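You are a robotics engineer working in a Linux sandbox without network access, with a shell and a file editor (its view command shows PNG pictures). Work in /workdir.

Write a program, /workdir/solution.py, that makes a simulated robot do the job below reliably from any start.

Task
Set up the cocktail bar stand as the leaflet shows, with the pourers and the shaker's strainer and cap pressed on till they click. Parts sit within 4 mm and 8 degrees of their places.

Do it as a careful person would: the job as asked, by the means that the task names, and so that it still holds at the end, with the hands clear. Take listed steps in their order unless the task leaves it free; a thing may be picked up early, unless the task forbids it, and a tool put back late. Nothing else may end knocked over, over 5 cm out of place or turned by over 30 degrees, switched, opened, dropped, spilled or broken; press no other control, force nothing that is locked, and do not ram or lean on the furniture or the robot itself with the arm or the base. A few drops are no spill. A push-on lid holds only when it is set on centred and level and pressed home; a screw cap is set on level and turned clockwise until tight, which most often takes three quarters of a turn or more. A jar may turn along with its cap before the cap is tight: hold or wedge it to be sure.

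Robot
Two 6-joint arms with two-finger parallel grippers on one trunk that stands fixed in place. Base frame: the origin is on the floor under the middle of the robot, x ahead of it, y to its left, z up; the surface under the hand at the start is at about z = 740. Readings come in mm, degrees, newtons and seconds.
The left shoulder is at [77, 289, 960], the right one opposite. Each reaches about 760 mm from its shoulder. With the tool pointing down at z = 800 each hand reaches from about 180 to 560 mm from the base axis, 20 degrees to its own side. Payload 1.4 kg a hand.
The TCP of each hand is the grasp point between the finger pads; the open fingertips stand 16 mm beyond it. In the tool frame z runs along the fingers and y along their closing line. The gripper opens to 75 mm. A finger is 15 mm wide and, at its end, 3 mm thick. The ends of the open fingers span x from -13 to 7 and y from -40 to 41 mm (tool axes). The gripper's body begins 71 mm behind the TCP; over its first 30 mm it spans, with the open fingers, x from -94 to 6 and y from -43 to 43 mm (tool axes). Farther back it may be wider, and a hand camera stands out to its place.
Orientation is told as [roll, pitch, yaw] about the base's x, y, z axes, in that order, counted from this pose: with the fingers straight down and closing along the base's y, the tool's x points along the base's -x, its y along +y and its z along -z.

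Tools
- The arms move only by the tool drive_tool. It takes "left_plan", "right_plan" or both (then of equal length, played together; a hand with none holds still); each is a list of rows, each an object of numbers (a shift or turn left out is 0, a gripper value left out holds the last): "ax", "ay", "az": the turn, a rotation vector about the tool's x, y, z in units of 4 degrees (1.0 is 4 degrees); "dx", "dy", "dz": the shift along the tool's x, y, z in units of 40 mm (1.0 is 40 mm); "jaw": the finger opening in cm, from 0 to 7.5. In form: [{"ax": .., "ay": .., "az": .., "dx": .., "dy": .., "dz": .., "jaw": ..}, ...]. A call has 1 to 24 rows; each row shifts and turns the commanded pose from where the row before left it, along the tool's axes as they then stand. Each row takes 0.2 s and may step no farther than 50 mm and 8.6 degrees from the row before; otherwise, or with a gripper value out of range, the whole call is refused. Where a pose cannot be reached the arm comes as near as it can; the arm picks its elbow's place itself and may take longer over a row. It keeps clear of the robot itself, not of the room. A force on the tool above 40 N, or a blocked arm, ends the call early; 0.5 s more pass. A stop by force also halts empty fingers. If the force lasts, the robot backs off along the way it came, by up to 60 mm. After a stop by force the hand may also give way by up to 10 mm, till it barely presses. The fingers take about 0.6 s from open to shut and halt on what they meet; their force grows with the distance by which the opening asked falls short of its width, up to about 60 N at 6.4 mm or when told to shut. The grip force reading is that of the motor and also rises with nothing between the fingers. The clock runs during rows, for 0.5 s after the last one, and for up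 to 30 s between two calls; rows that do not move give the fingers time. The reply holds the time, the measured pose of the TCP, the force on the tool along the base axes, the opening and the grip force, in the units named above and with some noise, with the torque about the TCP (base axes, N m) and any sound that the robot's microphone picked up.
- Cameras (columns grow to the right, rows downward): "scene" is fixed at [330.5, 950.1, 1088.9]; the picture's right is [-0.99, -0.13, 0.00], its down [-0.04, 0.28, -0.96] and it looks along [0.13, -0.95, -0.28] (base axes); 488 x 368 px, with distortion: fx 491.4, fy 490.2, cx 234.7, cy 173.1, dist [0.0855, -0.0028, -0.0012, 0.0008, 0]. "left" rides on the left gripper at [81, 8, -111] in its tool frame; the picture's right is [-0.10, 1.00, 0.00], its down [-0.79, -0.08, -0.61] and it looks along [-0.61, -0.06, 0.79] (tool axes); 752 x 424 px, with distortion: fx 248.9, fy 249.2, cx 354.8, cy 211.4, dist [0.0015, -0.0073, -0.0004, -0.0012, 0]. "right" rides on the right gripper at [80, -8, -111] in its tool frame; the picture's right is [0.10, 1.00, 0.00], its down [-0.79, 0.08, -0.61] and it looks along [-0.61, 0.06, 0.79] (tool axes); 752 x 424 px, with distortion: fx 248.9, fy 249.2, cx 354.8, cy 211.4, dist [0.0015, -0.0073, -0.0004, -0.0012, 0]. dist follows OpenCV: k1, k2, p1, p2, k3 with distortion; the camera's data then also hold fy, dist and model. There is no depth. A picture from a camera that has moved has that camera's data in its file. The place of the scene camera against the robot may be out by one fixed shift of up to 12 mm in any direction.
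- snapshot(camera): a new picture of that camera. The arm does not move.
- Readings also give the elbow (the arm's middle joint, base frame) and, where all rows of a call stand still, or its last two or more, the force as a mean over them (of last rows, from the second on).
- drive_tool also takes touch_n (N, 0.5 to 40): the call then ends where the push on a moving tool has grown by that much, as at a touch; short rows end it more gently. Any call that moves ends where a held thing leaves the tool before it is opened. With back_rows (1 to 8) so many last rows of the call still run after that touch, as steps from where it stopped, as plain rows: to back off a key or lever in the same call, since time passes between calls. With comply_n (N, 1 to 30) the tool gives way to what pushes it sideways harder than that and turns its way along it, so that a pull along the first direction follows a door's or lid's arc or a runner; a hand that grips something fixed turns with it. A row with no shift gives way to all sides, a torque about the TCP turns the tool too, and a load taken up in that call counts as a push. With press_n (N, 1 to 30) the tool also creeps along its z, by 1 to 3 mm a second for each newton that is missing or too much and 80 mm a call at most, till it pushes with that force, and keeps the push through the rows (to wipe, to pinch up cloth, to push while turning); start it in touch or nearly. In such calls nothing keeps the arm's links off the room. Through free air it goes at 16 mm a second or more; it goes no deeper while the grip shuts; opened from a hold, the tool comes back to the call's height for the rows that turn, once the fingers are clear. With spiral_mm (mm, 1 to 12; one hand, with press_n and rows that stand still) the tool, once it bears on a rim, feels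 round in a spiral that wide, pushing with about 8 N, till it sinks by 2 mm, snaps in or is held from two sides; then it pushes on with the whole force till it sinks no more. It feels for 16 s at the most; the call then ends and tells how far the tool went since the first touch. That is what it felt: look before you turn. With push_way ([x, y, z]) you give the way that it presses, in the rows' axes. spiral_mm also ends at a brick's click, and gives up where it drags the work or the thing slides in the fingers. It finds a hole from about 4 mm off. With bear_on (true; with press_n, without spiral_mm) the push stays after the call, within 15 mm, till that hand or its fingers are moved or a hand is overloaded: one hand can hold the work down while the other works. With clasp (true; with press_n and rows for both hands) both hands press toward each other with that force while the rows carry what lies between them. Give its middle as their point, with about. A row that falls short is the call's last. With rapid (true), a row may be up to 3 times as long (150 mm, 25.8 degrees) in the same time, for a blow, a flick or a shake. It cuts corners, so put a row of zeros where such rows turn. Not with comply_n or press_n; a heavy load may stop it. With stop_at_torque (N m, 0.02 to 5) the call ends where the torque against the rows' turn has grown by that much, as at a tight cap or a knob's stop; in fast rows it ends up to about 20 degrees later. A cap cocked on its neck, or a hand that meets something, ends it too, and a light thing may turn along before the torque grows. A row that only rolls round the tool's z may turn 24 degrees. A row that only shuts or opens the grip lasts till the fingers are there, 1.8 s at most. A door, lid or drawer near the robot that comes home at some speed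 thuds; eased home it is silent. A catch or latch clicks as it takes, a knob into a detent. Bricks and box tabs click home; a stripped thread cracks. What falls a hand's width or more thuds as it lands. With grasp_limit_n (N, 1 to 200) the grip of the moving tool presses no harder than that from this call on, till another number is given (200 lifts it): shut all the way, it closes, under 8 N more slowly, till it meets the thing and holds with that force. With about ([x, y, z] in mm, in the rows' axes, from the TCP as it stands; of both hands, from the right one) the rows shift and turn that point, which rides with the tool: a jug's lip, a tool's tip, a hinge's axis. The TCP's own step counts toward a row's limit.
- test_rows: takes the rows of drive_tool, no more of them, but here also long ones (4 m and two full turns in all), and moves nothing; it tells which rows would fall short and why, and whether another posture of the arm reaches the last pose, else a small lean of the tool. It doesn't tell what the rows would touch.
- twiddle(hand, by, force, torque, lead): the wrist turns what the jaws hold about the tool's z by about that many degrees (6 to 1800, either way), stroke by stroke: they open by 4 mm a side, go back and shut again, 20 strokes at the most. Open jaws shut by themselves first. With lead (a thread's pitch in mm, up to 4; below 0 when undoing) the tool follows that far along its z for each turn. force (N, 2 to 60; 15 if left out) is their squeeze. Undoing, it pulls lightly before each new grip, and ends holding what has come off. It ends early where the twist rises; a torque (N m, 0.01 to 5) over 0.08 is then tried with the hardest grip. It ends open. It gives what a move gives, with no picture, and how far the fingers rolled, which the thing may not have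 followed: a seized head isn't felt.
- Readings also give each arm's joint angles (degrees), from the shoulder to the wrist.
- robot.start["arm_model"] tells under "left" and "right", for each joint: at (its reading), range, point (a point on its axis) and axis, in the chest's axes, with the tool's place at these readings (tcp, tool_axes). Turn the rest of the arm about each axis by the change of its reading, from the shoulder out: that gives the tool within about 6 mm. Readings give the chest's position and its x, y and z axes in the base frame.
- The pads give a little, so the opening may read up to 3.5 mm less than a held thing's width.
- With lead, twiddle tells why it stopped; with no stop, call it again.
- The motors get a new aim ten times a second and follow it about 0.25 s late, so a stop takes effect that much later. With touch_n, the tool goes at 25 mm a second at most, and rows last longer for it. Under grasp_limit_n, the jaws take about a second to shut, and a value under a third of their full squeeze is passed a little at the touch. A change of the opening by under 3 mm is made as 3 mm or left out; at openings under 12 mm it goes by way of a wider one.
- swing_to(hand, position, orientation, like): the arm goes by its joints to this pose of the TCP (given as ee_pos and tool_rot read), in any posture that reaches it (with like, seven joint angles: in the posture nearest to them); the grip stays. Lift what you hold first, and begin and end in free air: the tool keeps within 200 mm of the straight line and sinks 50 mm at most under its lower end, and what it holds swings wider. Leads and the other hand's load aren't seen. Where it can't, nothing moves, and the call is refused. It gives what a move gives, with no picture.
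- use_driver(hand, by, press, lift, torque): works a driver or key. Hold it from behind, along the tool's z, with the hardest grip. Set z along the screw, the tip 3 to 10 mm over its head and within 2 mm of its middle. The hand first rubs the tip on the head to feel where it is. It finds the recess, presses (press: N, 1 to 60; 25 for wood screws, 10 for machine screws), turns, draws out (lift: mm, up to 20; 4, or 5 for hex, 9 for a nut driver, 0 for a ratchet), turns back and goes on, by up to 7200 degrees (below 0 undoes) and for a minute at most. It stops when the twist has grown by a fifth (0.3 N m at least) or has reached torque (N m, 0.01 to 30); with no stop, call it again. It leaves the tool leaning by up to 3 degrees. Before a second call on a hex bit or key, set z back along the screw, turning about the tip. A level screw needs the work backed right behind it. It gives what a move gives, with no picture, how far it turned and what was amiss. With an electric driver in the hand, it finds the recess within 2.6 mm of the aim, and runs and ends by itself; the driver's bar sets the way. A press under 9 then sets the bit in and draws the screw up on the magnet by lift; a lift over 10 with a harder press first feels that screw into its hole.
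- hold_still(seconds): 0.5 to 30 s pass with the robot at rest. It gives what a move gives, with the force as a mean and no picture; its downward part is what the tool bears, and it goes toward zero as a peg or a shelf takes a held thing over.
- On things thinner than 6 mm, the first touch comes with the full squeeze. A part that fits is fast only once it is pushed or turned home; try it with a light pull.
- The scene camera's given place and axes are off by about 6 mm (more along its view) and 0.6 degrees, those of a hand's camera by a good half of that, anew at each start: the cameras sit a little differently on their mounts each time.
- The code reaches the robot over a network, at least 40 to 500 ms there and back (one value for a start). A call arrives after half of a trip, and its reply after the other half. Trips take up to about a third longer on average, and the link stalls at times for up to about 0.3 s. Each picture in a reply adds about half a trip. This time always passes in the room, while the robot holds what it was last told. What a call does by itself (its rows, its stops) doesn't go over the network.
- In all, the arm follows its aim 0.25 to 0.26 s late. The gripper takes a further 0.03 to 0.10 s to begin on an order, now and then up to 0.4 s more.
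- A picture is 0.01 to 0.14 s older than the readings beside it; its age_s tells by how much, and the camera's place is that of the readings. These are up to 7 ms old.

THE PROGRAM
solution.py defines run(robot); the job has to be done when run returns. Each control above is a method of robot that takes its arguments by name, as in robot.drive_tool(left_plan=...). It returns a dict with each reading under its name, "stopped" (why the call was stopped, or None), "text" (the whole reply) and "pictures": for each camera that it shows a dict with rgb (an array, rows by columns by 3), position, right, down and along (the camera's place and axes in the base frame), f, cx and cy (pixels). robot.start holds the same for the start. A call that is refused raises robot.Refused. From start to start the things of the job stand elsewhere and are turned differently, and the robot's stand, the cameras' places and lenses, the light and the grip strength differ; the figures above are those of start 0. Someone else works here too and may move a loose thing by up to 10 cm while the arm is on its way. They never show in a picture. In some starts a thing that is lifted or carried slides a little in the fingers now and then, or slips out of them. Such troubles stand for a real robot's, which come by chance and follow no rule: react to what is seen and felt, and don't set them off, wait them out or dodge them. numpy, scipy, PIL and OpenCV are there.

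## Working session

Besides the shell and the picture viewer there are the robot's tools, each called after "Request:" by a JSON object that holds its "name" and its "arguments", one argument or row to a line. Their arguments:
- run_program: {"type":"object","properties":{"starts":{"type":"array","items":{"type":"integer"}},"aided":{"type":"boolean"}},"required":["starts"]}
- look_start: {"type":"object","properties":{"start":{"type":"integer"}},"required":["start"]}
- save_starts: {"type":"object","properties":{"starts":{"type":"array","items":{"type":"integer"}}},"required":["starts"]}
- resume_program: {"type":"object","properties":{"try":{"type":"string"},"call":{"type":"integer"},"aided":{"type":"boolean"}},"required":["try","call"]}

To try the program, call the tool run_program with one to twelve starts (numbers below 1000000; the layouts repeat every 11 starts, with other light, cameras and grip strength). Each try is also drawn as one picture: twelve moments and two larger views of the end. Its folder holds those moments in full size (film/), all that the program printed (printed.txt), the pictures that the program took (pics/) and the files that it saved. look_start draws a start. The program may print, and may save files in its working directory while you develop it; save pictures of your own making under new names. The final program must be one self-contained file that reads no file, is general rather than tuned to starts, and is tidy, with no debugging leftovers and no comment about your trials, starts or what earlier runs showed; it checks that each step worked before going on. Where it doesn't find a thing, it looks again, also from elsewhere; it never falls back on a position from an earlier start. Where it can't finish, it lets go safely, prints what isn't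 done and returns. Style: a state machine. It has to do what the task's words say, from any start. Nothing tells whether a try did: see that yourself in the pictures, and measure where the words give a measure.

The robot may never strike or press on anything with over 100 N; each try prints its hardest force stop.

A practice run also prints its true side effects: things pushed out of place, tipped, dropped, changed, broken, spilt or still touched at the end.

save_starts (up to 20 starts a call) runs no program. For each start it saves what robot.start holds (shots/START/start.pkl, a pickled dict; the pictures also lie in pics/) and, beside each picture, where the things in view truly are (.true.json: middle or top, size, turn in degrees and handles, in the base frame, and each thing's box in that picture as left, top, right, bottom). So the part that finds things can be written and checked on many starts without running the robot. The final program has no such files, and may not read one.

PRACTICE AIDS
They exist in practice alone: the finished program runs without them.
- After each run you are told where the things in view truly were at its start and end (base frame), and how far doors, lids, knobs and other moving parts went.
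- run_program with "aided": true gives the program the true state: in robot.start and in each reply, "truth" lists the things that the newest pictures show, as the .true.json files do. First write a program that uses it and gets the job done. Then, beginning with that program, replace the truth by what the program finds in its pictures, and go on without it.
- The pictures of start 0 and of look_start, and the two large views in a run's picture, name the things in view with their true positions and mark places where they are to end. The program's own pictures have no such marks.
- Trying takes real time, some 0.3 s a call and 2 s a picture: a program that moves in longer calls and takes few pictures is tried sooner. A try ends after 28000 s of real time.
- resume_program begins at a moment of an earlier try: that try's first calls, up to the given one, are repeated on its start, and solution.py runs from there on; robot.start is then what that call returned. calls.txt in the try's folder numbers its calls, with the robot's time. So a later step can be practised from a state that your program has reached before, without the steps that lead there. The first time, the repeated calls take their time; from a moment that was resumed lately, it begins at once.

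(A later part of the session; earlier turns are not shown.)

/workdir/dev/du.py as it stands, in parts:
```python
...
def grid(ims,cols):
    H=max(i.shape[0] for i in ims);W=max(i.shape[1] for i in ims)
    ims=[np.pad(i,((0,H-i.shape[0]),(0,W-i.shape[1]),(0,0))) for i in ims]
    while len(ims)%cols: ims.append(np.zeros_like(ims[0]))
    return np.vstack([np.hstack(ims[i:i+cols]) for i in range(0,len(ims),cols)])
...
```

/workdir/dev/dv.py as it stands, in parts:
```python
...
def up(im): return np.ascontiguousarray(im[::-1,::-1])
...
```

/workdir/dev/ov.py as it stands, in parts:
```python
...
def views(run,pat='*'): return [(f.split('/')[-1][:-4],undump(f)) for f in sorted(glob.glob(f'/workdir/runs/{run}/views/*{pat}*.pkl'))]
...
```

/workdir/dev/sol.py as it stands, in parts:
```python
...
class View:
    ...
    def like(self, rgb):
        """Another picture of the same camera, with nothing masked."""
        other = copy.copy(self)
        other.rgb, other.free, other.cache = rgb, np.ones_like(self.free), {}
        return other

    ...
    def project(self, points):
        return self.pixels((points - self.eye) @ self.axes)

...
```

```bash
cd /workdir/runs/024_start1; ls | head -20; grep -n "" printed.txt | sed -n 1,175p | cut -c1-190
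```

```text
calls.txt
cps
film
film.png
pics
printed.txt
solution.py
views
1:[0 0s] survey
2:[65 101s] plan
3:orange cost 2.2 left axis [-0.5 -0.  -0.9] at [591.  346.4 787.5]
4:[65 101s] take
5:  refit [-2.1 -1.4 -1.1] [ 0.  -0.2 -4.3] 0.46 T[7, 5, 1] z[740.0, 835.0] tilt0 yaw-60.0
6:  at grip [0.5 0.7 1. ] [ 0.1  0.  -0.1]
7:  closed 37.5 40.0
8:   held [-0.5 -0.4 -0.7] [ 0.1 -0.6  0. ] 0.51 T[8, 5, 2] z[741.0, 839.0] tilt3 yaw-60.0
9:[75 128s] carry
10:  put cost 1.1 orange [477.9 119.  756. ]
11:[76 134s] insert
12:   over [-0.1 -0.   0.2] [ 0.1 -0.7  0.1] 0.61 T[10, 1, 0] z[777.0, 874.0] tilt2 yaw-89.0
13:    stand [-2.6  2.1  0.2] 0.58
14:  start [-0.5 -0.6 -0.6] [-0.2  0.3 -0.7]
15:   try [-2.4  0.3  0.7] [-0.2 -0.9  0.3] 0.41 T[9, 3, 0] z[756.0, 852.0] tilt1 yaw-89.0
16:    stand [-4.2  1.2  0.6] 0.53
17:  end [  2.8  -0.9 -13.7] clicks 0 [-0.5, -0.5, 0.1]
18:[82 141s] lower
19:   down [-1.8  0.2  1. ] [-0.2 -1.1  0.1] 0.38 T[7, 3, -1] z[756.0, 852.0] tilt2 yaw-89.0
20:    stand [-3.4  0.6  1.3] 0.51
21:  down [  4.7  -1.2 -14.2] [-3.6, 2.2, 4.8]
22:[84 142s] release
23:  left [-5.9  2.8 -1. ] [-0.2 -0.   0.9] 0.51 T[12, 1, 0] z[756.0, 851.0] tilt0 yaw-89.0
24:[88 148s] plan
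25:green cost 4.0 left axis [-0.5 -0.  -0.9] at [367.  215.4 787.5]
26:[88 148s] take
27:  refit [ 0.5 -1.2 -0.5] [-0.1 -0.  -8. ] 0.34 T[6, 3, 0] z[740.0, 835.0] tilt0 yaw161.0
28:  at grip [ 0.2 -0.3  0.2] [-0.   0.1  0.2]
29:  closed 38.9 40.0
30:   held [ 1.  -0.  -1.3] [0.1 0.4 0.2] 0.36 T[9, 3, 1] z[756.0, 851.0] tilt1 yaw160.0
31:[98 161s] carry
32:  put cost 2.5 green [477.2  54.8 756. ]
33:[100 171s] insert
34:   over [ 0.6 -0.3 -0.7] [ 0.6 -0.3  0.3] 0.5 T[10, 3, 0] z[781.0, 877.0] tilt1 yaw-90.0
35:    stand [-2.4  0.3  0.5] 0.46
36:  start [ 0.   0.2 -0.7] [-0.9  0.6  0.1]
37:   try [-0.6  0.   0.3] [ 0.1 -0.8  0.1] 0.38 T[9, 3, 1] z[756.0, 851.0] tilt0 yaw-89.0
38:    stand [-3.2 -0.3  0.7] 0.45
39:  end [  0.5   0.5 -14.9] clicks 0 [-1.0, 1.4, -0.9]
40:[104 177s] lower
41:   down [-0.4 -0.   0.1] [ 0.1 -0.8  0. ] 0.38 T[10, 3, 1] z[756.0, 851.0] tilt1 yaw-90.0
42:    stand [-3.6 -0.2  0.5] 0.44
43:  down [  0.9   0.8 -14.8] [3.2, -2.0, 6.5]
44:[106 178s] release
45:  left [-5.1 -1.1 -0.3] [ 0.1  0.  -1.5] 0.4 T[12, 4, 0] z[756.0, 851.0] tilt0 yaw-90.0
46:[110 183s] plan
47:red cost 5.8 left axis [ 0.2 -0.  -1. ] at [347.  318.4 787.5]
48:[110 183s] take
49:  refit [-1.9 -1.2  0.1] [ 0.1 -0.1 -0. ] 0.35 T[7, 3, -1] z[740.0, 835.0] tilt0 yaw128.0
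50:  at grip [ 0.7  0.5 -0.2] [ 0.  -0.1 -0.2]
51:  closed 38.4 40.0
52:   held [-3.5 -0.5 -2.9] [ 0.1 -3.5  0.1] 0.29 T[9, 3, -1] z[757.0, 852.0] tilt0 yaw129.0
53:[118 196s] carry
54:  put cost 3.5 red [476.6  -9.4 756. ]
55:[121 211s] insert
56:   over [-0.3  0.4 -1.4] [-0.3 -1.  -0.3] 0.33 T[9, 4, -3] z[776.0, 874.0] tilt3 yaw-86.0
57:    stand [ 0.8 -0.1  1.3] 0.32
58:  start [-1.2  0.7 -3.7] [ 0.6  0.6 -0.9]
59:   try [-0.3 -0.7 -1.3] [ 0.4 -0.8  0.5] 0.3 T[9, 5, -4] z[755.0, 854.0] tilt4 yaw-86.0
60:    stand [-0.8 -0.1  1. ] 0.35
61:  end [-4.3 -2.4 -9.6] clicks 0 [-4.7, 4.4, 1.6]
62:[128 220s] lower
63:   down [-0.2 -0.   0.2] [ 0. -0.  0.] 0.3 T[9, 3, -4] z[755.0, 855.0] tilt5 yaw-85.0
64:    stand [-0.   1.6  1.2] 0.33
65:  down [-4.6 -2.6 -9.4] [1.8, -0.6, 5.9]
66:[130 222s] release
67:  left [ 0.9  0.7 -0. ] [-0.1  0.   0.2] 0.41 T[7, 4, 0] z[756.0, 851.0] tilt0 yaw-85.0
68:[134 227s] plan
69:orange pourer cost 7.3 right axis [-1.  -0.  -0.2] at [324.2 -63.9 750. ]
70:[134 227s] take
71:  refit [-5.3  4.7 -0.1] [ 0.  -0.  13.6] 0.03 T[-28, 58, 0] z[736.0, 764.0] tilt90 yaw-156.0
72:  at grip [ 0.1 -0.2 -0.2] [-0.3 -0.3  0.2]
73:  closed 0.0 20.0
74:TROUBLE the fingers did not close on the part
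75:[146 252s] plan
76:green pourer cost 8.4 right axis [ 1.  -0.  -0.3] at [ 562.8 -324.2  750. ]
77:[146 252s] take
78:  refit [ 3.6  1.9 -0.2] [-0.4 -0.1 -6. ] 0.28 T[12, 2, 0] z[740.0, 760.0] tilt90 yaw100.0
79:  at grip [ 0.4 -0.5 -1.8] [ 0.5 -0.1  0. ]
80:  closed 18.8 20.0
81:   held [0.5 0.  0.9] [-0.   0.4 -0.7] 0.37 T[12, 0, 1] z[750.0, 771.0] tilt90 yaw2.0
82:[157 266s] carry
83:  put cost 8.1 None [477.2  54.8 839. ]
84:[160 283s] insert
85:   over [-0.4  0.   0.5] [0.  0.2 0.6] 0.29 T[11, 4, -1] z[860.0, 906.0] tilt2 yaw151.0
86:    stand [-2.7  2.2  0.6] 0.31
87:    base [-0.6 -1.   0.1] 0.51
88:  start [ 0.3  2.  12.8] [ 0.6 -1.5  0.2]
89:   try [-0.9  0.3  0.7] [-0.   0.9 -0.2] 0.3 T[10, 1, 0] z[851.0, 896.0] tilt1 yaw151.0
90:    stand [-2.6  2.5 -1.4] 0.29
91:    base [-0.2  0.5 -0.1] 0.39
92:  end [-3.1  4.4 -0.9] clicks 0 [-0.7, -4.0, 2.9]
93:[174 295s] insert
94:   over [-0.2 -0.1  0.6] [0.  0.3 0. ] 0.37 T[10, 2, 1] z[853.0, 899.0] tilt1 yaw151.0
95:    stand [-3.4  2.2 -1. ] 0.32
96:    base [-0.2 -0.4  0. ] 0.46
97:  start [ 0.1 -0.3 -1. ] [ 0.6 -0.6  0. ]
98:   try [ 0.1  0.3 -0.3] [-0.  -0.1 -0.1] 0.34 T[11, 2, 0] z[850.0, 897.0] tilt3 yaw151.0
99:    stand [-2.7  2.3 -1.3] 0.28
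100:    base [-0.3  0.2 -0. ] 0.24
101:  end [-3.8  4.3 -0.7] clicks 0 [-1.1, -4.4, 2.6]
102:[187 306s] insert
103:   over [-0.1 -0.3  0.1] [ 0.  -0.1  0.5] 0.35 T[11, 2, 2] z[856.0, 902.0] tilt3 yaw151.0
104:    stand [-3.1  2.3 -1.2] 0.3
105:    base [-0.4 -0.2 -0. ] 0.45
106:  start [-0.2  0.4  7.8] [-0.2 -1.2  0.2]
107:   try [-0.1  0.1  0.2] [-0.   0.  -0.3] 0.32 T[10, 2, 1] z[850.0, 896.0] tilt3 yaw152.0
108:    stand [-3.1  2.9 -0.7] 0.3
109:    base [-0.2 -0.4  0. ] 0.76
110:  end [-1.1  1.1 -0.4] clicks 0 [-1.1, -3.1, 4.0]
111:[201 317s] insert
112:   over [-0.1 -0.2  0.1] [ 0.  -0.   0.4] 0.36 T[11, 2, 1] z[854.0, 900.0] tilt3 yaw152.0
113:    stand [-3.7  2.5 -1.2] 0.32
114:    base [-0.5 -0.4  0. ] 0.52
115:  start [ 0.7 -0.3 -4.6] [ 0.1 -0.5  0.3]
116:   try [0.1 0.  0.2] [-0.  -0.1 -0.1] 0.28 T[11, 1, 1] z[850.0, 896.0] tilt3 yaw151.0
117:    stand [-3.7  3.3 -0.9] 0.29
118:    base [0. 0. 0.] 0.0
119:  end [-4.6  4.6 -1.4] clicks 0 [-0.8, -7.1, 3.1]
120:[215 329s] insert
121:   over [-0.1  0.  -0.1] [-0.  -0.3 -0.1] 0.36 T[10, 2, 2] z[859.0, 905.0] tilt3 yaw151.0
122:    stand [-3.3  2.3 -0.9] 0.32
123:    base [-0.4 -0.3  0. ] 0.42
124:  start [-2.  -3.4 -9.3] [-2.9 -1.4  0.8]
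125:   try [ 0.1  0.2 -0.3] [-0.  -0.2 -0.2] 0.33 T[10, 2, 1] z[850.0, 896.0] tilt3 yaw151.0
126:    stand [-2.7  2.4 -1.1] 0.3
127:    base [ 0. -0.  0.] 0.58
128:  end [-1.4  2.1 -0.3] clicks 0 [-1.0, -2.3, 2.7]
129:[229 340s] insert
130:TROUBLE the part does not go in
131:[232 344s] plan
132:red pourer cost 9.8 right axis [ 1.  -0.  -0.3] at [ 387.2 -309.9  750. ]
133:[232 344s] take
134:  refit [ 2.3  0.4 -0.2] [ 0.3  0.1 -2.9] 0.25 T[11, 6, 0] z[740.0, 760.0] tilt90 yaw-77.0
135:  at grip [ 0.3  0.1 -0.6] [0.1 0.4 0.2]
136:  closed 18.4 20.0
137:   held [0.5 0.  2. ] [-0.   2.6 -0.1] 0.35 T[13, 5, 1] z[755.0, 778.0] tilt90 yaw12.0
138:[242 357s] carry
139:  put cost 4.5 None [476.6  -9.4 839. ]
140:[245 372s] insert
141:   over [ 0.9 -0.  -0.2] [0.  1.3 0. ] 0.41 T[7, 5, 0] z[862.0, 909.0] tilt3 yaw-76.0
142:    stand [ 0.2  0.1 -1.7] 0.28
143:    base [ 0.7 -0.8 -0. ] 0.42
144:  start [-2.2  0.2 -1.7] [-0.1  0.4  0.1]
145:   try [ 0.5  0.1 -0.7] [-0.   0.3 -0.1] 0.4 T[6, 6, -1] z[849.0, 895.0] tilt4 yaw-76.0
146:    stand [ 1.2 -0.5 -2. ] 0.25
147:    base [ 0.9 -0.4 -0.1] 0.1
148:  end [ 3.  -2.5 -0.9] clicks 0 [-4.4, 0.2, 2.8]
149:[259 384s] insert
150:   over [ 0.1 -0.2 -0.2] [ 0.  -0.   0.1] 0.36 T[7, 6, -2] z[850.0, 896.0] tilt4 yaw-76.0
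151:    stand [ 0.5 -0.1 -1.7] 0.27
152:    base [ 0.4 -0.2 -0. ] 0.21
153:  start [ 0.5 -0.2 -0.7] [ 1.2 -0.  -0.2]
154:   try [ 0.4 -0.  -0.4] [ 0.   0.3 -0. ] 0.3 T[7, 6, -2] z[841.0, 888.0] tilt5 yaw-76.0
155:    stand [ 0.9  0.6 -1.9] 0.26
156:    base [0. 0. 0.] 0.0
157:  end [-0.1 -2.4 -7.3] clicks 0 [-5.0, 1.6, 2.4]
158:[271 393s] lower
159:   down [0.3 0.  0.2] [-0.  1. -0.] 0.32 T[7, 5, -2] z[841.0, 887.0] tilt3 yaw-77.0
160:    stand [ 0.8  0.6 -1.9] 0.25
161:    base [ 1.5 -0.4 -0.1] 0.4
162:  down [ 0.9  0.3 -7.9] [-3.5, -1.5, 2.5]
163:[273 394s] release
164:  left [1.2 0.7 0.1] [1.8 0.7 0.1] 0.44 T[7, 3, 0] z[839.0, 884.0] tilt0 yaw-78.0
165:[277 399s] regrip
166:  regrip cost 3.6 right axis [-0.3 -0.  -0.9]
167:[277 399s] take
168:  refit [-1.  -1.1 -0.1] [ 1.3 -0.9 -0. ] 0.36 T[9, 5, 1] z[839.0, 884.0] tilt0 yaw-78.0
169:  at grip [1.  0.6 0.9] [-0.2 -0.3 -0.5]
170:  closed 18.3 20.0
171:[287 413s] press
172:  press 6 [0.6 0.6 0.6] [-1.3, -1.8, 4.0] 0
173:  press 12 [-0.8  0.3 -1.4] [-2.4, -1.3, 9.0] 0
174:  press 18 [-1.7  0.7 -3. ] [1.9, 1.6, 15.2] 0
175:   ! call 291 drive_tool {'heard': 'snap'}
```

```bash
cd /workdir/dev; cat ov.py dv.py x9.py | cut -c1-220; ls -la --time-style=full-iso ../runs/024_start1/cps | sed -n '4p;$p'; ls ../runs/024_start1/views | tr '\n' ' ' | cut -c1-1500
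```

```text
from dv import *
from harness import undump
import glob
def overlay(v,size=330,raw=False):
    if hasattr(v,'held'):
        w=v.like(v.rgb);w.eye,w.axes=v.mount;p,_=v.held.edges(w.eye);p=p[~behind_hand(v.opening,w.eye,p)];allp=w.project(v.held.balls()[:,:3])
    else: w=v;p,_=v.body.edges(v.eye);p=p[v.shows(p)];allp=w.project(v.body.balls()[:,:3])
    c=(allp.min(0)+allp.max(0))/2;r=int(max((allp.max(0)-allp.min(0)).max()/2+14,32));k=size/(2*r)
    M=np.array([[k,0,-k*(c[0]-r)],[0,k,-k*(c[1]-r)]]);im=cv2.warpAffine(((v.rgb/255.)**.75*255).astype(np.uint8),M,(size,size),flags=cv2.INTER_CUBIC)
    if not raw:
        for u in w.project(p)*k+M[:,2]: cv2.circle(im,tuple((u*8).round().astype(int).tolist()),7,(0,255,255),-1,8,3)
        if hasattr(v,'marks'):
            for u in v.project(v.marks)*k+M[:,2]: cv2.circle(im,tuple((u*8).round().astype(int).tolist()),7,(255,0,255),-1,8,3)
    return up(im)
def views(run,pat='*'): return [(f.split('/')[-1][:-4],undump(f)) for f in sorted(glob.glob(f'/workdir/runs/{run}/views/*{pat}*.pkl'))]
if __name__=='__main__':
    L=[x for pat in sys.argv[2].split(',') for x in views(sys.argv[1],pat)];n=int(sys.argv[3]) if len(sys.argv)>3 else 12;raw='r' in sys.argv[4:];ims=[]
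    for name,v in L[:n]:
        for r in ([True,False] if raw else [False]):
            im=overlay(v,raw=r);cv2.putText(im,name,(3,14),0,.45,(255,255,0));ims.append(im)
    jpg(grid(ims,4))
import sys,os,pickle,time; sys.path.insert(0,'/workdir/dev'); exec(open('/workdir/dev/build.py').read())
from sol import *
import sol
from du import grid,jpg,srun,snaps,mount
np.set_printoptions(precision=2,suppress=True,linewidth=170)
def draw(v,pts,col=(0,255,255),k=3,box=None,im=None):
    u=v.project(pts)
    if box is None: box=np.r_[u.min(0)-12,u.max(0)+12].astype(int).clip(0,[751,423,752,424])
    if im is None: im=cv2.resize(v.rgb[box[1]:box[3],box[0]:box[2]],None,fx=k,fy=k,interpolation=cv2.INTER_CUBIC)
    for p in (u-box[:2]+.5)*k-.5: cv2.circle(im,tuple((p*8).round().astype(int).tolist()),6,col,-1,8,3)
    return im
def up(im): return np.ascontiguousarray(im[::-1,::-1])
def oldviews(run):
    V=[]
    for s in snaps(run):
        if s['cam']=='scene': continue
        Rm,tm=mount(s['side']);R=s['Rc']@Rm.T
        v=View(s['pic'],s['side'],inverse(s['side'],s['pc']-R@tm,R),s['w']);v.eye,v.axes=s['pc'],s['Rc'];v.cq=s['cq'];v.truth=s['r'].get('truth');v.tag=s['tag']
        v.mask_hand(tm,Rm);v.learn_wood();V.append(v)
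    return V
def calibrated(run,i,verbose=False,n=99):
    start=pickle.load(open(f'/workdir/shots/{i}/start.pkl','rb'));stand=Board(STAND_SIZE,STAND_HOLES,STAND_RINGS);C=Calibration(start,stand)
    V=[]
    for s in snaps(run)[:n]:
        if s['cam']=='scene': continue
        tm,Rm=C.told_mount[s['side']];R=s['Rc']@Rm.T
        V.append(mkview(C,s))
    for side in SIGN: assert C.fit_mount([v for v in V if v.side==side][:10])
    for v in V: v.mask_hand(*C.mount[v.side])
    C.guess_stand(V)
    if verbose: print('guess',C.prior[:3])
    def seen(v): C.pose_view(v);p=stand.edges(v.eye)[0];return (v.shows(p)/norm(p-v.eye)).sum()
    todo=sorted(V,key=seen,reverse=True)
    for _ in range(2):
        rest=[]
        for v in todo:
            v.dbg=None
            if C.sight_stand(v): C.update(3 if len(C.sightings[v.side])<3 else 1);v.ok=True
            else: rest.append(v);v.ok=False
            v.cache={}
        todo=rest
    for v in todo: C.pose_view(v);v.dbg=v.dbg or (0,0,0)
    return C,V

def mkview(C,s):
    tm,Rm=C.told_mount[s['side']];R=s['Rc']@Rm.T;q=inverse(s['side'],s['pc']-R@tm,R)
    v=View(s['pic'],s['side'],C.flexed(s['side'],q,0 if s['cq'] is None else s['cq']-q),s['w']);v.truth=s['r'].get('truth');v.tag=s['tag'];C.pose_view(v);v.mask_hand(*C.mount[v.side])
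    try: v.learn_wood()
    except Exception: v.wood=np.array([150.,110,75])
    return v
def rect(v,foot,axis,R,H,k=5,h0=-5):
    side=unit(np.cross(axis,v.eye-foot));h,r=np.mgrid[H:h0:-1/k,-R:R:1/k]
    im=cv2.remap(v.rgb,v.project(foot+h[...,None]*axis+r[...,None]*side).astype(np.float32),None,cv2.INTER_CUBIC)
    for a in range(0,int(H),10):
        y=int((H-a)*k);im[y,:8]=255;im[y,-8:]=255;cv2.putText(im,str(a),(9,y+4),0,.35,(255,255,0))
    for a in range(-int(R//5)*5,int(R),5): im[-6-6*(a%10==0):,int((R+a)*k)]=255
    return im
def truths(V,i):
    T={}
    L=[t for v in V for t in (v.truth or [])]
    import glob,json
    for t in L: T[(t['name'],round(t['centre'][0]/15),round(t['centre'][1]/15))]=t
    out=[]
    for t in T.values():
        if not any(o['name']==t['name'] and np.hypot(*(np.array(o['centre'])-t['centre'])[:2])<8 for o in out): out.append(t)
    return out
def kind(n): return n.split()[0] if 'bottle' in n else n.split()[-1]
def load(i):
    C,V=pickle.load(open(f'/tmp/cal{i}.pkl','rb'));T=truths(V,i);w=pickle.load(open(f'/tmp/w{i}.pkl','rb'))
    for t in T: c=np.array(t['centre'][:2]);t['xy']=c+np.r_[1,(c-[480,0])/300]@w;t['kind']=kind(t['name'])
    return C,V,T
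from harness import *
def run(robot):
    R=proxy(robot);job,state=resume(R,'024_start1',441 if R.clock<700 else 582);arm=job.arm;W=job.world;held=job.grip.held
    s=W.stand.origin
    for x,y,z in [(330,-330,760),(330,-330,790),(330,-330,850),(310,-200,770),(s[0]-110,-60,800),(s[0]-60,-75,800),(s[0]-60,-75,840),(s[0]-40,-78,780),(s[0]-50,85,790),(s[0]-40,85,780),(s[0]-50,140,810),(s[0]-50,140,850)
        b=Body(held.shape,[x,y,z]);c=stance_costs(arm,job.grip,Spot(b,10),W.obstacles(job.part))
        if not np.isfinite(c.min()): print('skip',x,y,z);continue
        tcp,axes=job.grip.poses(b,SPINS[c.argmin()])
        try: W.travel(arm,tcp,axes,job.part,held)
        except Trouble as e: print(e);continue
        v=arm.look();keep(v,'tip',held=held,mount=arm.calibration.mount[arm.side]);print(x,y,z,truth(job.part.kind,b))
-rw-r--r-- 1 agent agent 2475005 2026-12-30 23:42:53.500820397 +0000 0.pkl
-rw-r--r-- 1 agent agent 2670698 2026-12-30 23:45:32.228236956 +0000 98.pkl
001_pre_orange.pkl 002_held_orange.pkl 003_over_orange.pkl 004_try_orange.pkl 005_down_orange.pkl 006_left_orange.pkl 007_pre_green.pkl 008_held_green.pkl 009_over_green.pkl 010_try_green.pkl 011_down_green.pkl 012_left_green.pkl 013_pre_red.pkl 014_held_red.pkl 015_over_red.pkl 016_try_red.pkl 017_down_red.pkl 018_left_red.pkl 019_pre_pourer.pkl 020_pre_pourer.pkl 021_held_pourer.pkl 022_over_pourer.pkl 023_base_pourer.pkl 024_try_pourer.pkl 025_base_pourer.pkl 026_over_pourer.pkl 027_base_pourer.pkl 028_try_pourer.pkl 029_base_pourer.pkl 030_over_pourer.pkl 031_base_pourer.pkl 032_try_pourer.pkl 033_base_pourer.pkl 034_over_pourer.pkl 035_base_pourer.pkl 036_try_pourer.pkl 037_base_pourer.pkl 038_over_pourer.pkl 039_base_pourer.pkl 040_try_pourer.pkl 041_base_pourer.pkl 042_pre_pourer.pkl 043_held_pourer.pkl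 044_over_pourer.pkl 045_base_pourer.pkl 046_try_pourer.pkl 047_base_pourer.pkl 048_over_pourer.pkl 049_base_pourer.pkl 050_try_pourer.pkl 051_base_pourer.pkl 052_down_pourer.pkl 053_base_pourer.pkl 054_left_pourer.pkl 055_pre_pourer.pkl 056_left_pourer.pkl 057_pre_tin.pkl 058_held_tin.pkl 059_over_tin.pkl 060_try_tin.pkl 061_down_tin.pkl 062_left_tin.pkl 063_pre_strainer.pkl 064_held_strainer.pkl 065_over_strainer.pkl 066_base_strainer.pkl 067_try_strainer.pkl 068_base_strainer.pkl 069_down_strainer.pkl 070_base_strainer.pkl 071_left_strainer.pkl 072_pre_cap.pkl 073_held_cap.pkl 074_over_cap.pkl 075_base_cap.pkl 076_try_cap.pkl 077_base_cap.pkl 078_down_cap.pkl 079_base
```

```bash
cd /workdir/runs/024_start1; grep -n "" printed.txt | sed -n 175,300p | cut -c1-150; ls -la --time-style=full-iso cps | sort -k7 | sed -n '4p;$p'; cat /workdir/dev/du.py | cut -c1-200
```

```text
175:   ! call 291 drive_tool {'heard': 'snap'}
176:  press 24 [-4.7 -0.1 -7.1] [0.0, 0.5, 21.7] 0
177:  press 30 [ -7.   -0.7 -14.3] [3.0, 3.0, 28.1] 0
178:[292 419s] release
179:  left [-1.9  0.7 -0.3] [-0.7  0.9  0.1] 0.38 T[11, 4, 0] z[838.0, 883.0] tilt0 yaw-78.0
180:[296 424s] plan
181:tin cost 1.6 right axis [-0.2 -0.  -1. ] at [ 254.  -246.6  790. ]
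182:[296 424s] take
183:  refit [ 1.3 -2.1 -0.5] [-0.1 -0.2  0.1] 0.22 T[12, 3, 1] z[740.0, 840.0] tilt0 yaw-172.0
184:  at grip [ 0.2  0.7 -0.9] [0.  0.6 0.4]
185:  closed 53.4 54.072
186:   held [1.3 0.1 0. ] [-0.2 -0.2  0.1] 0.29 T[13, 3, 1] z[760.0, 860.0] tilt0 yaw-172.0
187:[304 435s] carry
188:  put cost 0.7 tin [ 473.5 -123.6  756. ]
189:[305 440s] insert
190:   over [-4.9 -0.4 -0.2] [ 0.6 -4.7 -0.1] 0.37 T[12, 3, 0] z[781.0, 886.0] tilt3 yaw-133.0
191:    stand [ 0.1  1.6 -0.2] 0.32
192:  start [ 0.4 -0.4 -0.8] [-0.4 -0.1 -0.1]
193:   try [-7.2 -0.5  1.4] [ 0.3 -4.  -0. ] 0.28 T[10, 2, 2] z[758.0, 858.0] tilt1 yaw-133.0
194:    stand [-1.   1.9 -0.2] 0.32
195:  end [  3.8   1.  -13.3] clicks 0 [-3.9, -1.7, 1.6]
196:[311 447s] lower
197:   down [ 1.1 -0.4 -0.5] [ 0.2  0.5 -0. ] 0.28 T[8, 2, 2] z[758.0, 860.0] tilt2 yaw-133.0
198:    stand [ 0.3  2.4 -0.5] 0.32
199:  down [  2.9   0.5 -12.7] [-4.0, -2.3, 3.5]
200:[313 449s] release
201:  left [1.9 1.4 0.3] [0. 0. 0.] 0.36 T[8, 2, 2] z[758.0, 858.0] tilt0 yaw-134.0
202:[317 453s] plan
203:strainer cost 3.0 right axis [-0.2 -0.  -1. ] at [ 221.  -422.6  762.5]
204:[317 453s] take
205:  refit [ 0.4  0.6 -0.6] [ 0.1 -0.1  0.1] 0.13 T[12, 3, 0] z[740.0, 785.0] tilt0 yaw171.0
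206:  at grip [-0.1 -0.9  0.3] [0.4 0.4 0.1]
207:  closed 28.3 28.0
208:   held [ 1.4 -0.1  1.6] [ 0.2  0.  -0.1] 0.42 T[12, 2, 3] z[760.0, 807.0] tilt1 yaw171.0
209:[325 464s] carry
210:  put cost 1.1 None [ 473.5 -123.6  846. ]
211:[327 472s] insert
212:   over [-0.2  0.4  0.9] [-0.3  0.4  0.2] 0.33 T[9, 3, 4] z[872.0, 919.0] tilt1 yaw171.0
213:    stand [ 0.3  1.2 -0.1] 0.33
214:    base [-0.3  0.1  0.1] 0.27
215:  start [-1.6  1.  -0.2] [0.5 0.5 0.2]
216:   try [-0.3  0.   0.1] [-0.1 -0.5  0. ] 0.4 T[8, 2, 4] z[850.0, 896.0] tilt1 yaw170.0
217:    stand [ 0.7  1.2 -0.3] 0.33
218:    base [-0.2  1.1  0. ] 0.27
219:  end [-1.2 -0.5 -9.2] clicks 0 [5.3, 1.4, 3.7]
220:[334 481s] lower
221:   down [-0.2  0.1  0.2] [-0.  -0.2  0. ] 0.4 T[9, 2, 5] z[849.0, 896.0] tilt1 yaw170.0
222:    stand [ 0.2  1.3 -0.9] 0.32
223:    base [-0.2  0.9  0. ] 0.32
224:  down [-0.3 -0.1 -9.1] [-2.5, -1.5, 3.7]
225:[336 482s] press
226:  press 6 [-0.5  2.9  0.1] [-0.7, -0.7, 5.4] 0
227:  press 12 [ 0.3  2.3 -0.6] [1.0, 0.7, 9.1] 0
228:   ! call 339 drive_tool {'heard': 'snap'}
229:  press 18 [ 1.1  2.7 -2.8] [3.9, 1.1, 16.9] 0
230:  press 24 [ 0.1  1.4 -5. ] [0.9, -0.3, 20.7] 0
231:  press 30 [ -2.8   1.3 -10.7] [1.4, 0.1, 26.9] 0
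232:[341 488s] release
233:  left [1.1 2.5 0.1] [ 0.   0.1 -0. ] 0.23 T[8, 2, 2] z[849.0, 894.0] tilt0 yaw170.0
234:[345 492s] plan
235:cap cost 2.1 right axis [-0.3 -0.  -0.9] at [ 426.  -533.6  752. ]
236:[345 492s] take
237:  refit [ 0.6 -2.5  0.2] [ 0. -0.  0.] 0.27 
238:  at grip [-0.4 -0.8  1.1] [-0.1  0.2 -0. ]
239:  closed 33.1 35.4
240:   held [3.  0.1 0.5] [-0.  -2.2  0. ] 0.42 
241:[356 506s] carry
242:  put cost 1.5 None [ 473.5 -123.6  879. ]
243:[358 514s] insert
244:   over [ 0.4 -0.1 -0.3] [ 0.1 -0.6 -0.2] 0.42 
245:    stand [ 0.2  0.7 -1.1] 0.31
246:    base [0.1 0.5 0.1] 0.25
247:  start [-0.1  0.6 -0.5] [ 0.6  0.1 -0. ]
248:   try [-0.3 -0.1  0.2] [ 0.  -0.6 -0.1] 0.41 
249:    stand [ 0.5  0.7 -0.1] 0.3
250:    base [ 0.3  0.7 -0.1] 0.29
251:  end [-0.7 -0.7 -9.7] clicks 0 [4.7, 2.1, 3.1]
252:[365 522s] lower
253:   down [-0.1  0.   0.1] [-0.  0.  0.] 0.41 
254:    stand [-0.2  1.8 -0.9] 0.31
255:    base [ 0.3  0.8 -0.1] 0.24
256:  down [ -0.2  -0.4 -10.5] [-4.5, -1.3, 6.5]
257:[367 524s] press
258:  press 6 [1.1 1.8 1.1] [2.2, 0.2, 7.2] 0
259:  press 12 [0.7 2.7 0. ] [1.0, 1.0, 12.1] 0
260:   ! call 370 drive_tool {'heard': 'snap'}
261:  press 18 [-1.   2.1 -2.3] [0.4, 0.0, 16.3] 0
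262:  press 24 [-3.   1.1 -5.9] [1.0, 0.8, 21.3] 0
263:  press 30 [ -4.7   1.5 -11.4] [1.6, 0.6, 26.5] 0
264:[372 530s] release
265:  left [-1.9  1.3 -0. ] [ 0. -0.  0.] 0.26 
266:[376 534s] plan
267:jigger cost 2.3 right axis [-0.5 -0.  -0.9] at [321.  132.4 765. ]
268:[376 534s] take
269:  refit [-0.7  0.9 -0.2] [ 0.1 -0.  -0. ] 0.33 T[10, 2, 0] z[740.0, 790.0] tilt0 yaw160.0
270:  at grip [-0.6 -1.1  0.8] [ 0.  -0.1 -0.1]
271:  closed 40.4 42.0
272:   held [0.3 0.1 1.3] [-0.  -0.2  0.1] 0.39 T[8, 2, 3] z[755.0, 806.0] tilt0 yaw160.0
273:[387 548s] carry
274:  put cost 0.9 jigger [ 397.4 -128.8  760. ]
275:[389 555s] insert
276:   over [0.3 0.3 0.5] [-0.1 -1.1  0.2] 0.39 T[11, 4, 3] z[782.0, 833.0] tilt0 yaw117.0
277:    stand [-2.1 -1.1 -0.2] 0.31
278:  start [-0.4  0.6  0.1] [0.4 0.3 0.3]
279:   try [-0.5  0.3 -0.3] [-0.1 -1.3  0.2] 0.36 T[12, 2, 3] z[763.0, 814.0] tilt1 yaw118.0
280:    stand [-3.1  0.9 -0.3] 0.27
281:  end [-2.   1.3 -9.7] clicks 0 [-1.2, 0.0, 1.0]
282:[396 563s] lower
283:   down [-0.2 -0.2 -0.1] [ 0.1 -0.3 -0.2] 0.33 T[11, 2, 3] z[760.0, 811.0] tilt1 yaw118.0
284:    stand [-2.8  0.6  0.3] 0.29
285:  down [ -1.2   1.1 -12.1] [-3.3, -1.5, 5.2]
286:[398 564s] release
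287:  left [-3.  -1.3 -1.1] [-0. -0.  0.] 0.31 T[13, 4, 1] z[760.0, 810.0] tilt0 yaw118.0
288:[402 568s] plan
289:jar cost 2.0 left axis [-0.3 -0.  -0.9] at [509.  251.4 774. ]
290:[402 568s] take
291:  refit [ 1.1 -0.3 -1.6] [-0.1 -0.1 -0. ] 0.42 T[6, 3, 2] z[740.0, 808.0] tilt0 yaw45.0
292:  at grip [-2.8  0.6  0.1] [-0.1  1.1 -0.2]
293:  closed 46.4 48.0
294:   held [ 1.6 -0.3 -0.8] [ 0.2  0.1 -0.3] 0.45 T[8, 4, 3] z[751.0, 820.0] tilt1 yaw45.0
295:[414 587s] carry
296:  put cost 1.4 jar [402.4 -26.6 756. ]
297:[416 594s] insert
298:   over [ 0.  -0.1 -0.2] [ 0.   0.1 -0. ] 0.39 T[9, 1, 0] z[780.0, 849.0] tilt1 yaw45.0
299:    stand [-1.8  1.   1.7] 0.3
300:  start [-1.8  1.2 -1.1] [-0.5  0.4 -0.2]
-rw-r--r-- 1 agent agent 2671026 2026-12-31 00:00:14.829599763 +0000 732.pkl
-rw-r--r-- 1 agent agent 2670613 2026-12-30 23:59:46.877598742 +0000 707.pkl
import sys; sys.path.insert(0,'/workdir/dev')
from lib1 import *
def snaps(run):
    L=pickle.load(open(f'/workdir/runs/{run}/log.pkl','rb'))
    S=[l for l in L if l['kind']=='snap']
    for s in S:
        s['pic']=c=s['r']['pictures'][s['cam']]
        s['Rc']=Rot.from_matrix(np.array([c['right'],c['down'],c['along']]).T).as_matrix(); s['pc']=np.array(c['position'],float)
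    return S
def proj(c,R,p,X):
    Y=(X-p)@R; z=np.maximum(Y[...,2],1); x=Y[...,0]/z; y=Y[...,1]/z; r2=np.minimum(x*x+y*y,4); k1,k2,p1,p2,k3=c['dist']
    g=1+k1*r2+k2*r2*r2
    return np.stack([c['f']*(x*g+2*p1*x*y+p2*(r2+2*x*x))+c['cx'],c['fy']*(y*g+p1*(r2+2*y*y)+2*p2*x*y)+c['cy']],-1)
def rays(c,u):
    K=np.array([[c['f'],0,c['cx']],[0,c['fy'],c['cy']],[0,0,1]])
    v=cv2.undistortPointsIter(np.asarray(u,float).reshape(-1,1,2),K,np.array(c['dist'],float),None,None,(3,30,1e-9)).reshape(-1,2)
    return np.c_[v,np.ones(len(v))]
def samp(im,u):
    sh=u.shape[:-1]; u=u.reshape(sh[0],-1,2).astype(np.float32)
    return cv2.remap(im,u[...,0],u[...,1],cv2.INTER_CUBIC).reshape(*sh,-1)
def ortho(c,R,p,z,x0,x1,y0,y1,k):
    X,Y=np.meshgrid(np.arange(x1,x0,-1/k),np.arange(y1,y0,-1/k),indexing='ij')
    return samp(c['rgb'],proj(c,R,p,np.stack([X,Y,X*0+z],-1)))
def show(name,im): cv2.imwrite(f'/workdir/v/{name}.png',np.ascontiguousarray(np.clip(im,0,255).astype(np.uint8)[...,::-1]))
def grid(ims,cols):
    H=max(i.shape[0] for i in ims);W=max(i.shape[1] for i in ims)
    ims=[np.pad(i,((0,H-i.shape[0]),(0,W-i.shape[1]),(0,0))) for i in ims]
    while len(ims)%cols: ims.append(np.zeros_like(ims[0]))
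    return np.vstack([np.hstack(ims[i:i+cols]) for i in range(0,len(ims),cols)])
def jac(side,q):
    p,R=fk(side,q);J=[]
    for d in np.eye(6):
        p2,R2=fk(side,q+1e-5*d);J.append(np.r_[(p2-p)/1e-5/1000,Rot.from_matrix(R2@R.T).as_rotvec()/1e-5])
    return np.array(J).T
def mount(side):
    sg=1 if side=='left' else -1
    r=np.array([-.0985*sg,.9951,0]);a=np.array([-.6089,-.0597*sg,.791]);return Rot.from_matrix(np.array([r,np.cross(a,r),a]).T).as_matrix(),np.array([80.3,7.6*sg,-110.4])
def srun(i): return ('010' if i<4 else '011')+f'_start{i}'
def jpg(im,name='a'): cv2.imwrite(f'/workdir/v/{name}.jpg',np.ascontiguousarray(np.clip(im,0,255).astype(np.uint8)[...,::-1]),[1,90])
```

View /workdir/start0/pics/000_scene.png

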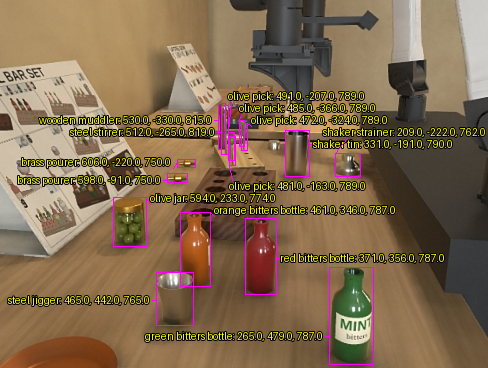

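```bash
cd /workdir/runs; for r in 024 025 026 027 028 029 030 031 032 033; do echo $r $(ls ${r}_start1/views 2>/dev/null | sed 's/^[0-9]*_//;s/.pkl//' | sort | uniq -c | grep -E "pick|stirrer|tip|mudd|peck" | tr -s ' \n' ' '); done; cat 033_start1/printed.txt | head -20; sed -n 5p ../dev/x9.py; grep -n "" 024_start1/printed.txt | sed -n 305,335p | cut -c1-140
```

```text
024 1 held_muddler 4 held_pick 1 held_stirrer 5 over_muddler 20 over_pick 5 over_stirrer 1 pre_muddler 4 pre_pick 1 pre_stirrer 5 try_muddler 20 try_pick 5 try_stirrer
025
026
027
028
029
030
031 1 over_pick 3 pre_pick 3 try_pick
032 12 tip
033 10 tip
330 -330 760 T[19, 0, 6] z[766.0, 915.0] tilt1 yaw-91.0
330 -330 790 T[21, 0, 6] z[796.0, 945.0] tilt0 yaw-91.0
330 -330 850 T[19, 2, 2] z[852.0, 1002.0] tilt2 yaw-91.0
310 -200 770 T[15, 7, 0] z[771.0, 920.0] tilt2 yaw-60.0
330.6638417769286 -60 800 T[15, 4, 2] z[803.0, 952.0] tilt2 yaw-41.0
380.6638417769286 -75 800 T[12, 8, 2] z[801.0, 951.0] tilt1 yaw-51.0
380.6638417769286 -75 840 T[15, 5, 2] z[842.0, 992.0] tilt1 yaw-51.0
400.6638417769286 -78 780 T[13, 7, 2] z[782.0, 931.0] tilt2 yaw-50.0
390.6638417769286 85 790 T[6, 6, 0] z[791.0, 940.0] tilt2 yaw-30.0
400.6638417769286 85 780 T[12, 9, 6] z[785.0, 935.0] tilt1 yaw-31.0
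skip 390.6638417769286 140 810
skip 390.6638417769286 140 850
    for x,y,z in [(330,-330,760),(330,-330,790),(330,-330,850),(310,-200,770),(s[0]-110,-60,800),(s[0]-60,-75,800),(s[0]-60,-75,840),(s[0]-40,-78,780),(s[0]-50,85,790),(s[0]-40,85,780),(s[0]-50,140,810),(s[0]-50,140,850)]:
305:   down [-0.6 -0.1  0.5] [ 0.1 -0.3 -0.2] 0.31 T[8, 2, 1] z[758.0, 826.0] tilt0 yaw44.0
306:    stand [-3.2  1.6  1.9] 0.27
307:  down [ -0.6   0.9 -12.8] [-3.9, 2.7, 5.4]
308:[425 604s] release
309:  left [-1.1  2.  -0. ] [-0.1  0.1  0.1] 0.38 T[9, 1, 2] z[758.0, 826.0] tilt0 yaw44.0
310:[429 609s] plan
311:stirrer cost 1.4 right axis [-0.3 -0.  -0.9] at [ 501.  -352.6  818.5]
312:[429 609s] take
313:  refit [-1.1  1.5 -0. ] [-1.   0.2 -0.1] 0.22 T[14, 4, 1] z[744.0, 893.0] tilt2 yaw-94.0
314:  at grip [ 0.7  0.4 -1. ] [0.5 0.1 0.2]
315:  closed 15.6 17.0
316:   held [1.  0.7 0.8] [-0.2 -0.1  0.3] 0.23 T[14, 4, 1] z[779.0, 929.0] tilt1 yaw-94.0
317:[441 627s] carry
318:  put cost 0.6 stirrer [400.1 -81.  750. ]
319:[443 634s] insert
320:   over [1.3 0.8 0.4] [-0.3  0.1  0.3] 0.35 T[14, 3, 3] z[783.0, 933.0] tilt2 yaw-54.0
321:    stand [-1.9  0.6 -0.1] 0.32
322:  start [-1.4 -1.1 -1. ] [-0.1  0.1 -0.7]
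323:   try [-0.3 -1.9 -0.8] [ 0.4 -0.  -0.7] 0.34 T[11, 4, 1] z[772.0, 921.0] tilt3 yaw-53.0
324:    stand [-1.4  0.7  0.3] 0.31
325:  end [ 7.2  1.5 -0.3] clicks 0 [0.7, 0.5, 7.3]
326:[457 646s] insert
327:   over [-0.4  2.4  0.3] [-0.6 -0.   0.9] 0.33 T[10, 3, 2] z[780.0, 930.0] tilt3 yaw-53.0
328:    stand [-1.9 -0.8 -0.4] 0.31
329:  start [ 0.9  1.6 -0.5] [ 0.1 -0.4  0.8]
330:   try [0.8 0.  0.4] [ 0.  0. -0.] 0.35 T[9, 1, 3] z[771.0, 921.0] tilt5 yaw-52.0
331:    stand [-1.1  0.   0.3] 0.31
332:  end [ 5.4  3.7 -1.3] clicks 0 [0.7, 0.3, 4.5]
333:[471 658s] insert
334:   over [-0.2  0.1  0.3] [-0.1  0.   0.1] 0.29 T[8, 1, 3] z[781.0, 931.0] tilt5 yaw-52.0
335:    stand [-2.3 -0.8 -0.4] 0.32
```

```bash
cd /workdir/dev; cat > t.py <<'E'
from ov import *
ims=[]
for run,pat,n in (('032_start1','tip',12),('024_start1','over_pick',20)):
    L=views(run,pat)
    if pat!='tip': L=L[::5]
    for name,v in L[:n]:
        w=v.like(v.rgb);w.eye,w.axes=v.mount
        u=w.project(v.held.foot).round().astype(int);r=30
        im=v.rgb[max(u[1]-r,0):u[1]+r,u[0]-r:u[0]+r];im=cv2.resize(((im/255.)**.75*255).astype(np.uint8),None,fx=3.6,fy=3.6,interpolation=cv2.INTER_CUBIC)
        im=up(im);cv2.putText(im,name,(3,14),0,.45,(255,255,0));ims.append(im)
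    print(run,v.held.shape.length,v.held.axis,u)
jpg(grid(ims,6))
E
python3 t.py; cat ../runs/032_start1/printed.txt | head -14
```

```text
032_start1 90.5 [-0.5 -0.  -0.9] [363  90]
024_start1 90.5 [-0.3  0.  -0.9] [360 110]
   ! call 583 drive_tool {'stops so far': '3, the hardest at 58 N'}
330 -330 760 T[125, -57, -16] z[744.0, 835.0] tilt2 yaw-94.0
   ! call 585 drive_tool {'stops so far': '3, the hardest at 58 N'}
   ! call 586 drive_tool {'stops so far': '3, the hardest at 58 N'}
330 -330 790 T[125, -57, -46] z[744.0, 835.0] tilt2 yaw-94.0
   ! call 588 drive_tool {'stops so far': '3, the hardest at 58 N'}
   ! call 589 drive_tool {'stops so far': '3, the hardest at 58 N'}
330 -330 850 T[125, -57, -106] z[744.0, 835.0] tilt2 yaw-94.0
   ! call 591 drive_tool {'stops so far': '3, the hardest at 58 N'}
   ! call 592 drive_tool {'stops so far': '3, the hardest at 58 N'}
310 -200 770 T[211, -40, -26] z[744.0, 835.0] tilt2 yaw-95.0
   ! call 594 drive_tool {'stops so far': '3, the hardest at 58 N'}
   ! call 595 drive_tool {'stops so far': '3, the hardest at 58 N'}
330.6638417769286 -60 800 T[190, -180, -56] z[744.0, 835.0] tilt2 yaw-95.0
```

View /workdir/v/a.jpg

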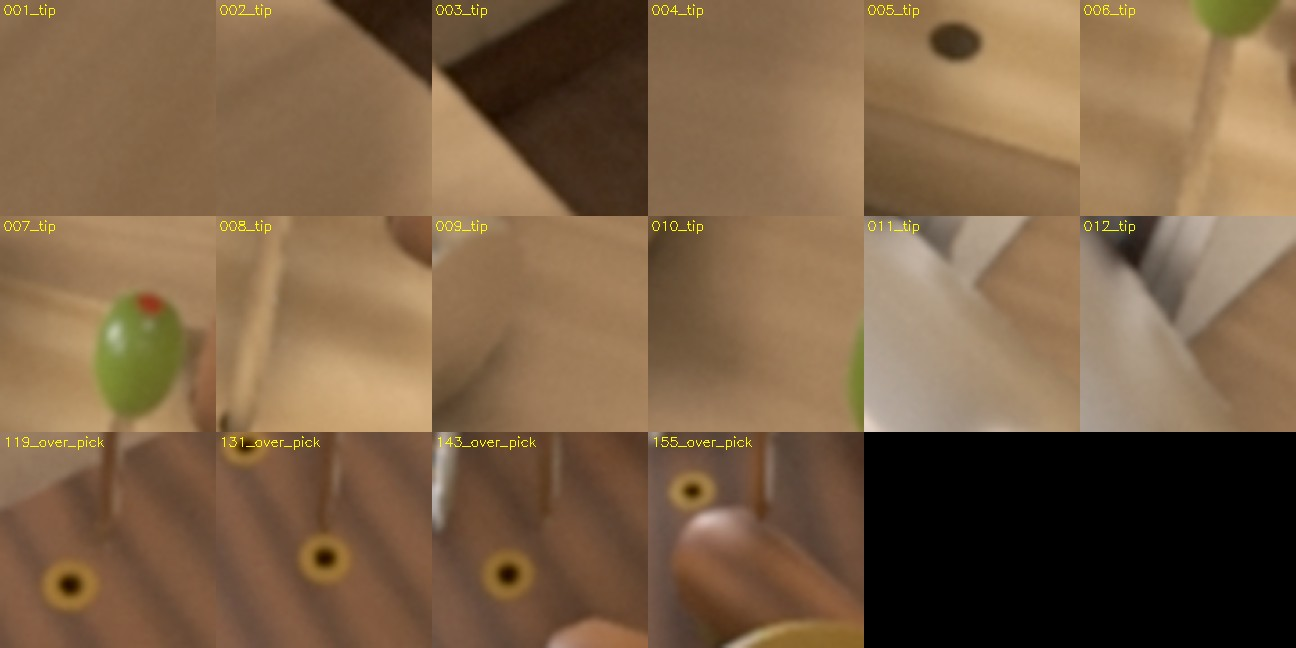

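```bash
cd /workdir/dev; cat x8.py | cut -c1-260; head -40 ../runs/031_start1/printed.txt | cut -c1-200; cat ../shots/0/pics/000_scene.true.json 2>/dev/null | head -c 900
```

```text
from harness import *
def run(robot):
    R=proxy(robot);job,state=resume(R,'024_start1',584);arm=job.arm
    job.sight_place('over');held=job.grip.held;mouth=job.place.at(job.step.depth)
    for n,off in enumerate([(0,0,0),(-2,0,0),(0,2,0)]):
        tcp=mouth+off+5*UP-job.axes@held.foot
        arm.slide(tcp,job.axes,4);arm.settle(tcp,job.axes,held.foot,(.7,.7,1.5,.04,.04,.08),6);print('start',*perr(arm,tcp,job.axes,held.foot))
        job.look_in_hand('pre')
        r=R.drive_tool(right_plan=[{'dx':0}]*3,press_n=4,spiral_mm=4,push_way=(job.axes.T@-UP).tolist());arm.take(r)
        print([l for l in r['text'].split('\n') if not l.startswith(('left','right','chest'))],R.clock)
        print('end',arm.place_of(held.foot)-mouth,r['right_contact_force'])
        arm.rest();job.look_in_hand('try')
        arm.lift(10-(arm.place_of(held.foot)-mouth)[2],4)
   over [ 1.2 -0.6  1.2] [ 0.2 -0.  -0.4] 0.41 T[10, 4, 0] z[781.0, 873.0] tilt1 yaw-44.0
    stand [-2.9  0.  -0.5] 0.3
start [ 0.2 -0.1 -0.3] [ 0.1 -0.   1.1]
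   pre [ 0.   0.5 -0.1] [-0.2  0.   0.4] 0.32 T[11, 3, 1] z[774.0, 865.0] tilt1 yaw-43.0
   ! call 592 drive_tool {'the right tool went since the first touch': [1.2, 0.8, -1.2]}
['clock: 818.3', 'the right tool went since the first touch: [1.2, 0.8, -1.2]'] 818.3
end [11.5  9.2  1.6] [0.6, 3.4, 6.6]
   try [ 0.2  0.7 -0.7] [-0.2  0.   0.5] 0.37 T[7, 0, 0] z[772.0, 863.0] tilt4 yaw-47.0
start [ 0.2  0.3 -0.2] [ 0.3  0.5 -0.9]
   pre [ 0.4  0.3 -0.7] [-0.1  0.   0.3] 0.37 T[8, -1, 1] z[774.0, 867.0] tilt11 yaw-50.0
   ! call 599 drive_tool {'stopped': 'stopped in row 3 (right hand): it sank and bears again, or is held from two sides; the commanded pose is now the measured one', 'the right tool went since the fir
['clock: 828.2', 'the right tool went since the first touch: [12.0, 14.6, -7.5]', 'stopped in row 3 (right hand): it sank and bears again, or is held from two sides; the commanded pose is now the meas
end [15.3 18.6 -7.1] [0.4, -0.8, 0.0]
   try [-0.   1.2 -0.4] [-0.3  0.   0.8] 0.28 T[1, -10, 4] z[769.0, 857.0] tilt27 yaw-51.0
start [-0.4 -0.2  0.2] [ 0.   0.5 -0.3]
   pre [ 0.3 -1.8 -0.4] [ 0.4  0.  -1.1] 0.39 T[0, -9, 5] z[784.0, 870.0] tilt31 yaw-49.0
   ! call 607 drive_tool {'the right tool went since the first touch': [10.3, 13.2, -16.5]}
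['clock: 847.3', 'the right tool went since the first touch: [10.3, 13.2, -16.5]'] 847.3
end [ 19.8  30.6 -31. ] [-3.0, -2.8, 3.1]
   try [ 0.3  2.4 -0.6] [-0.6  0.   1.5] 0.29 T[-5, -18, 13] z[766.0, 837.0] tilt50 yaw-47.0
{"time_s": 0.0, "things": [{"name": "orange bitters bottle", "centre": [461.0, 346.0, 787.0], "size": [40.0, 40.0, 95.0], "yaw": -37.0, "tilt": 0, "foot_top_z": [740.0, 835.0], "box": [180, 212, 210, 286]}, {"name": "green bitters bottle", "centre": [265.0, 479.0, 787.0], "size": [40.0, 40.0, 95.0], "yaw": -162.0, "tilt": 0, "foot_top_z": [740.0, 835.0], "box": [329, 267, 373, 364]}, {"name": "red bitters bottle", "centre": [371.0, 356.0, 787.0], "size": [40.0, 40.0, 95.0], "yaw": 24.0, "tilt": 0, "foot_top_z": [740.0, 835.0], "box": [245, 218, 276, 294]}, {"name": "olive pick", "centre": [472.0, -324.0, 789.0], "size": [14.0, 14.0, 91.0], "yaw": -73.0, "tilt": 2, "foot_top_z": [744.0, 835.0], "box": [241, 123, 247, 150]}, {"name": "olive pick", "centre": [485.0, -366.0, 789.0], "size": [14.0, 14.0, 91.0], "yaw": -73.0, "tilt": 2, "foot_top_z": [744.0, 835.0], "box": [239, 120, 244, 146]
```

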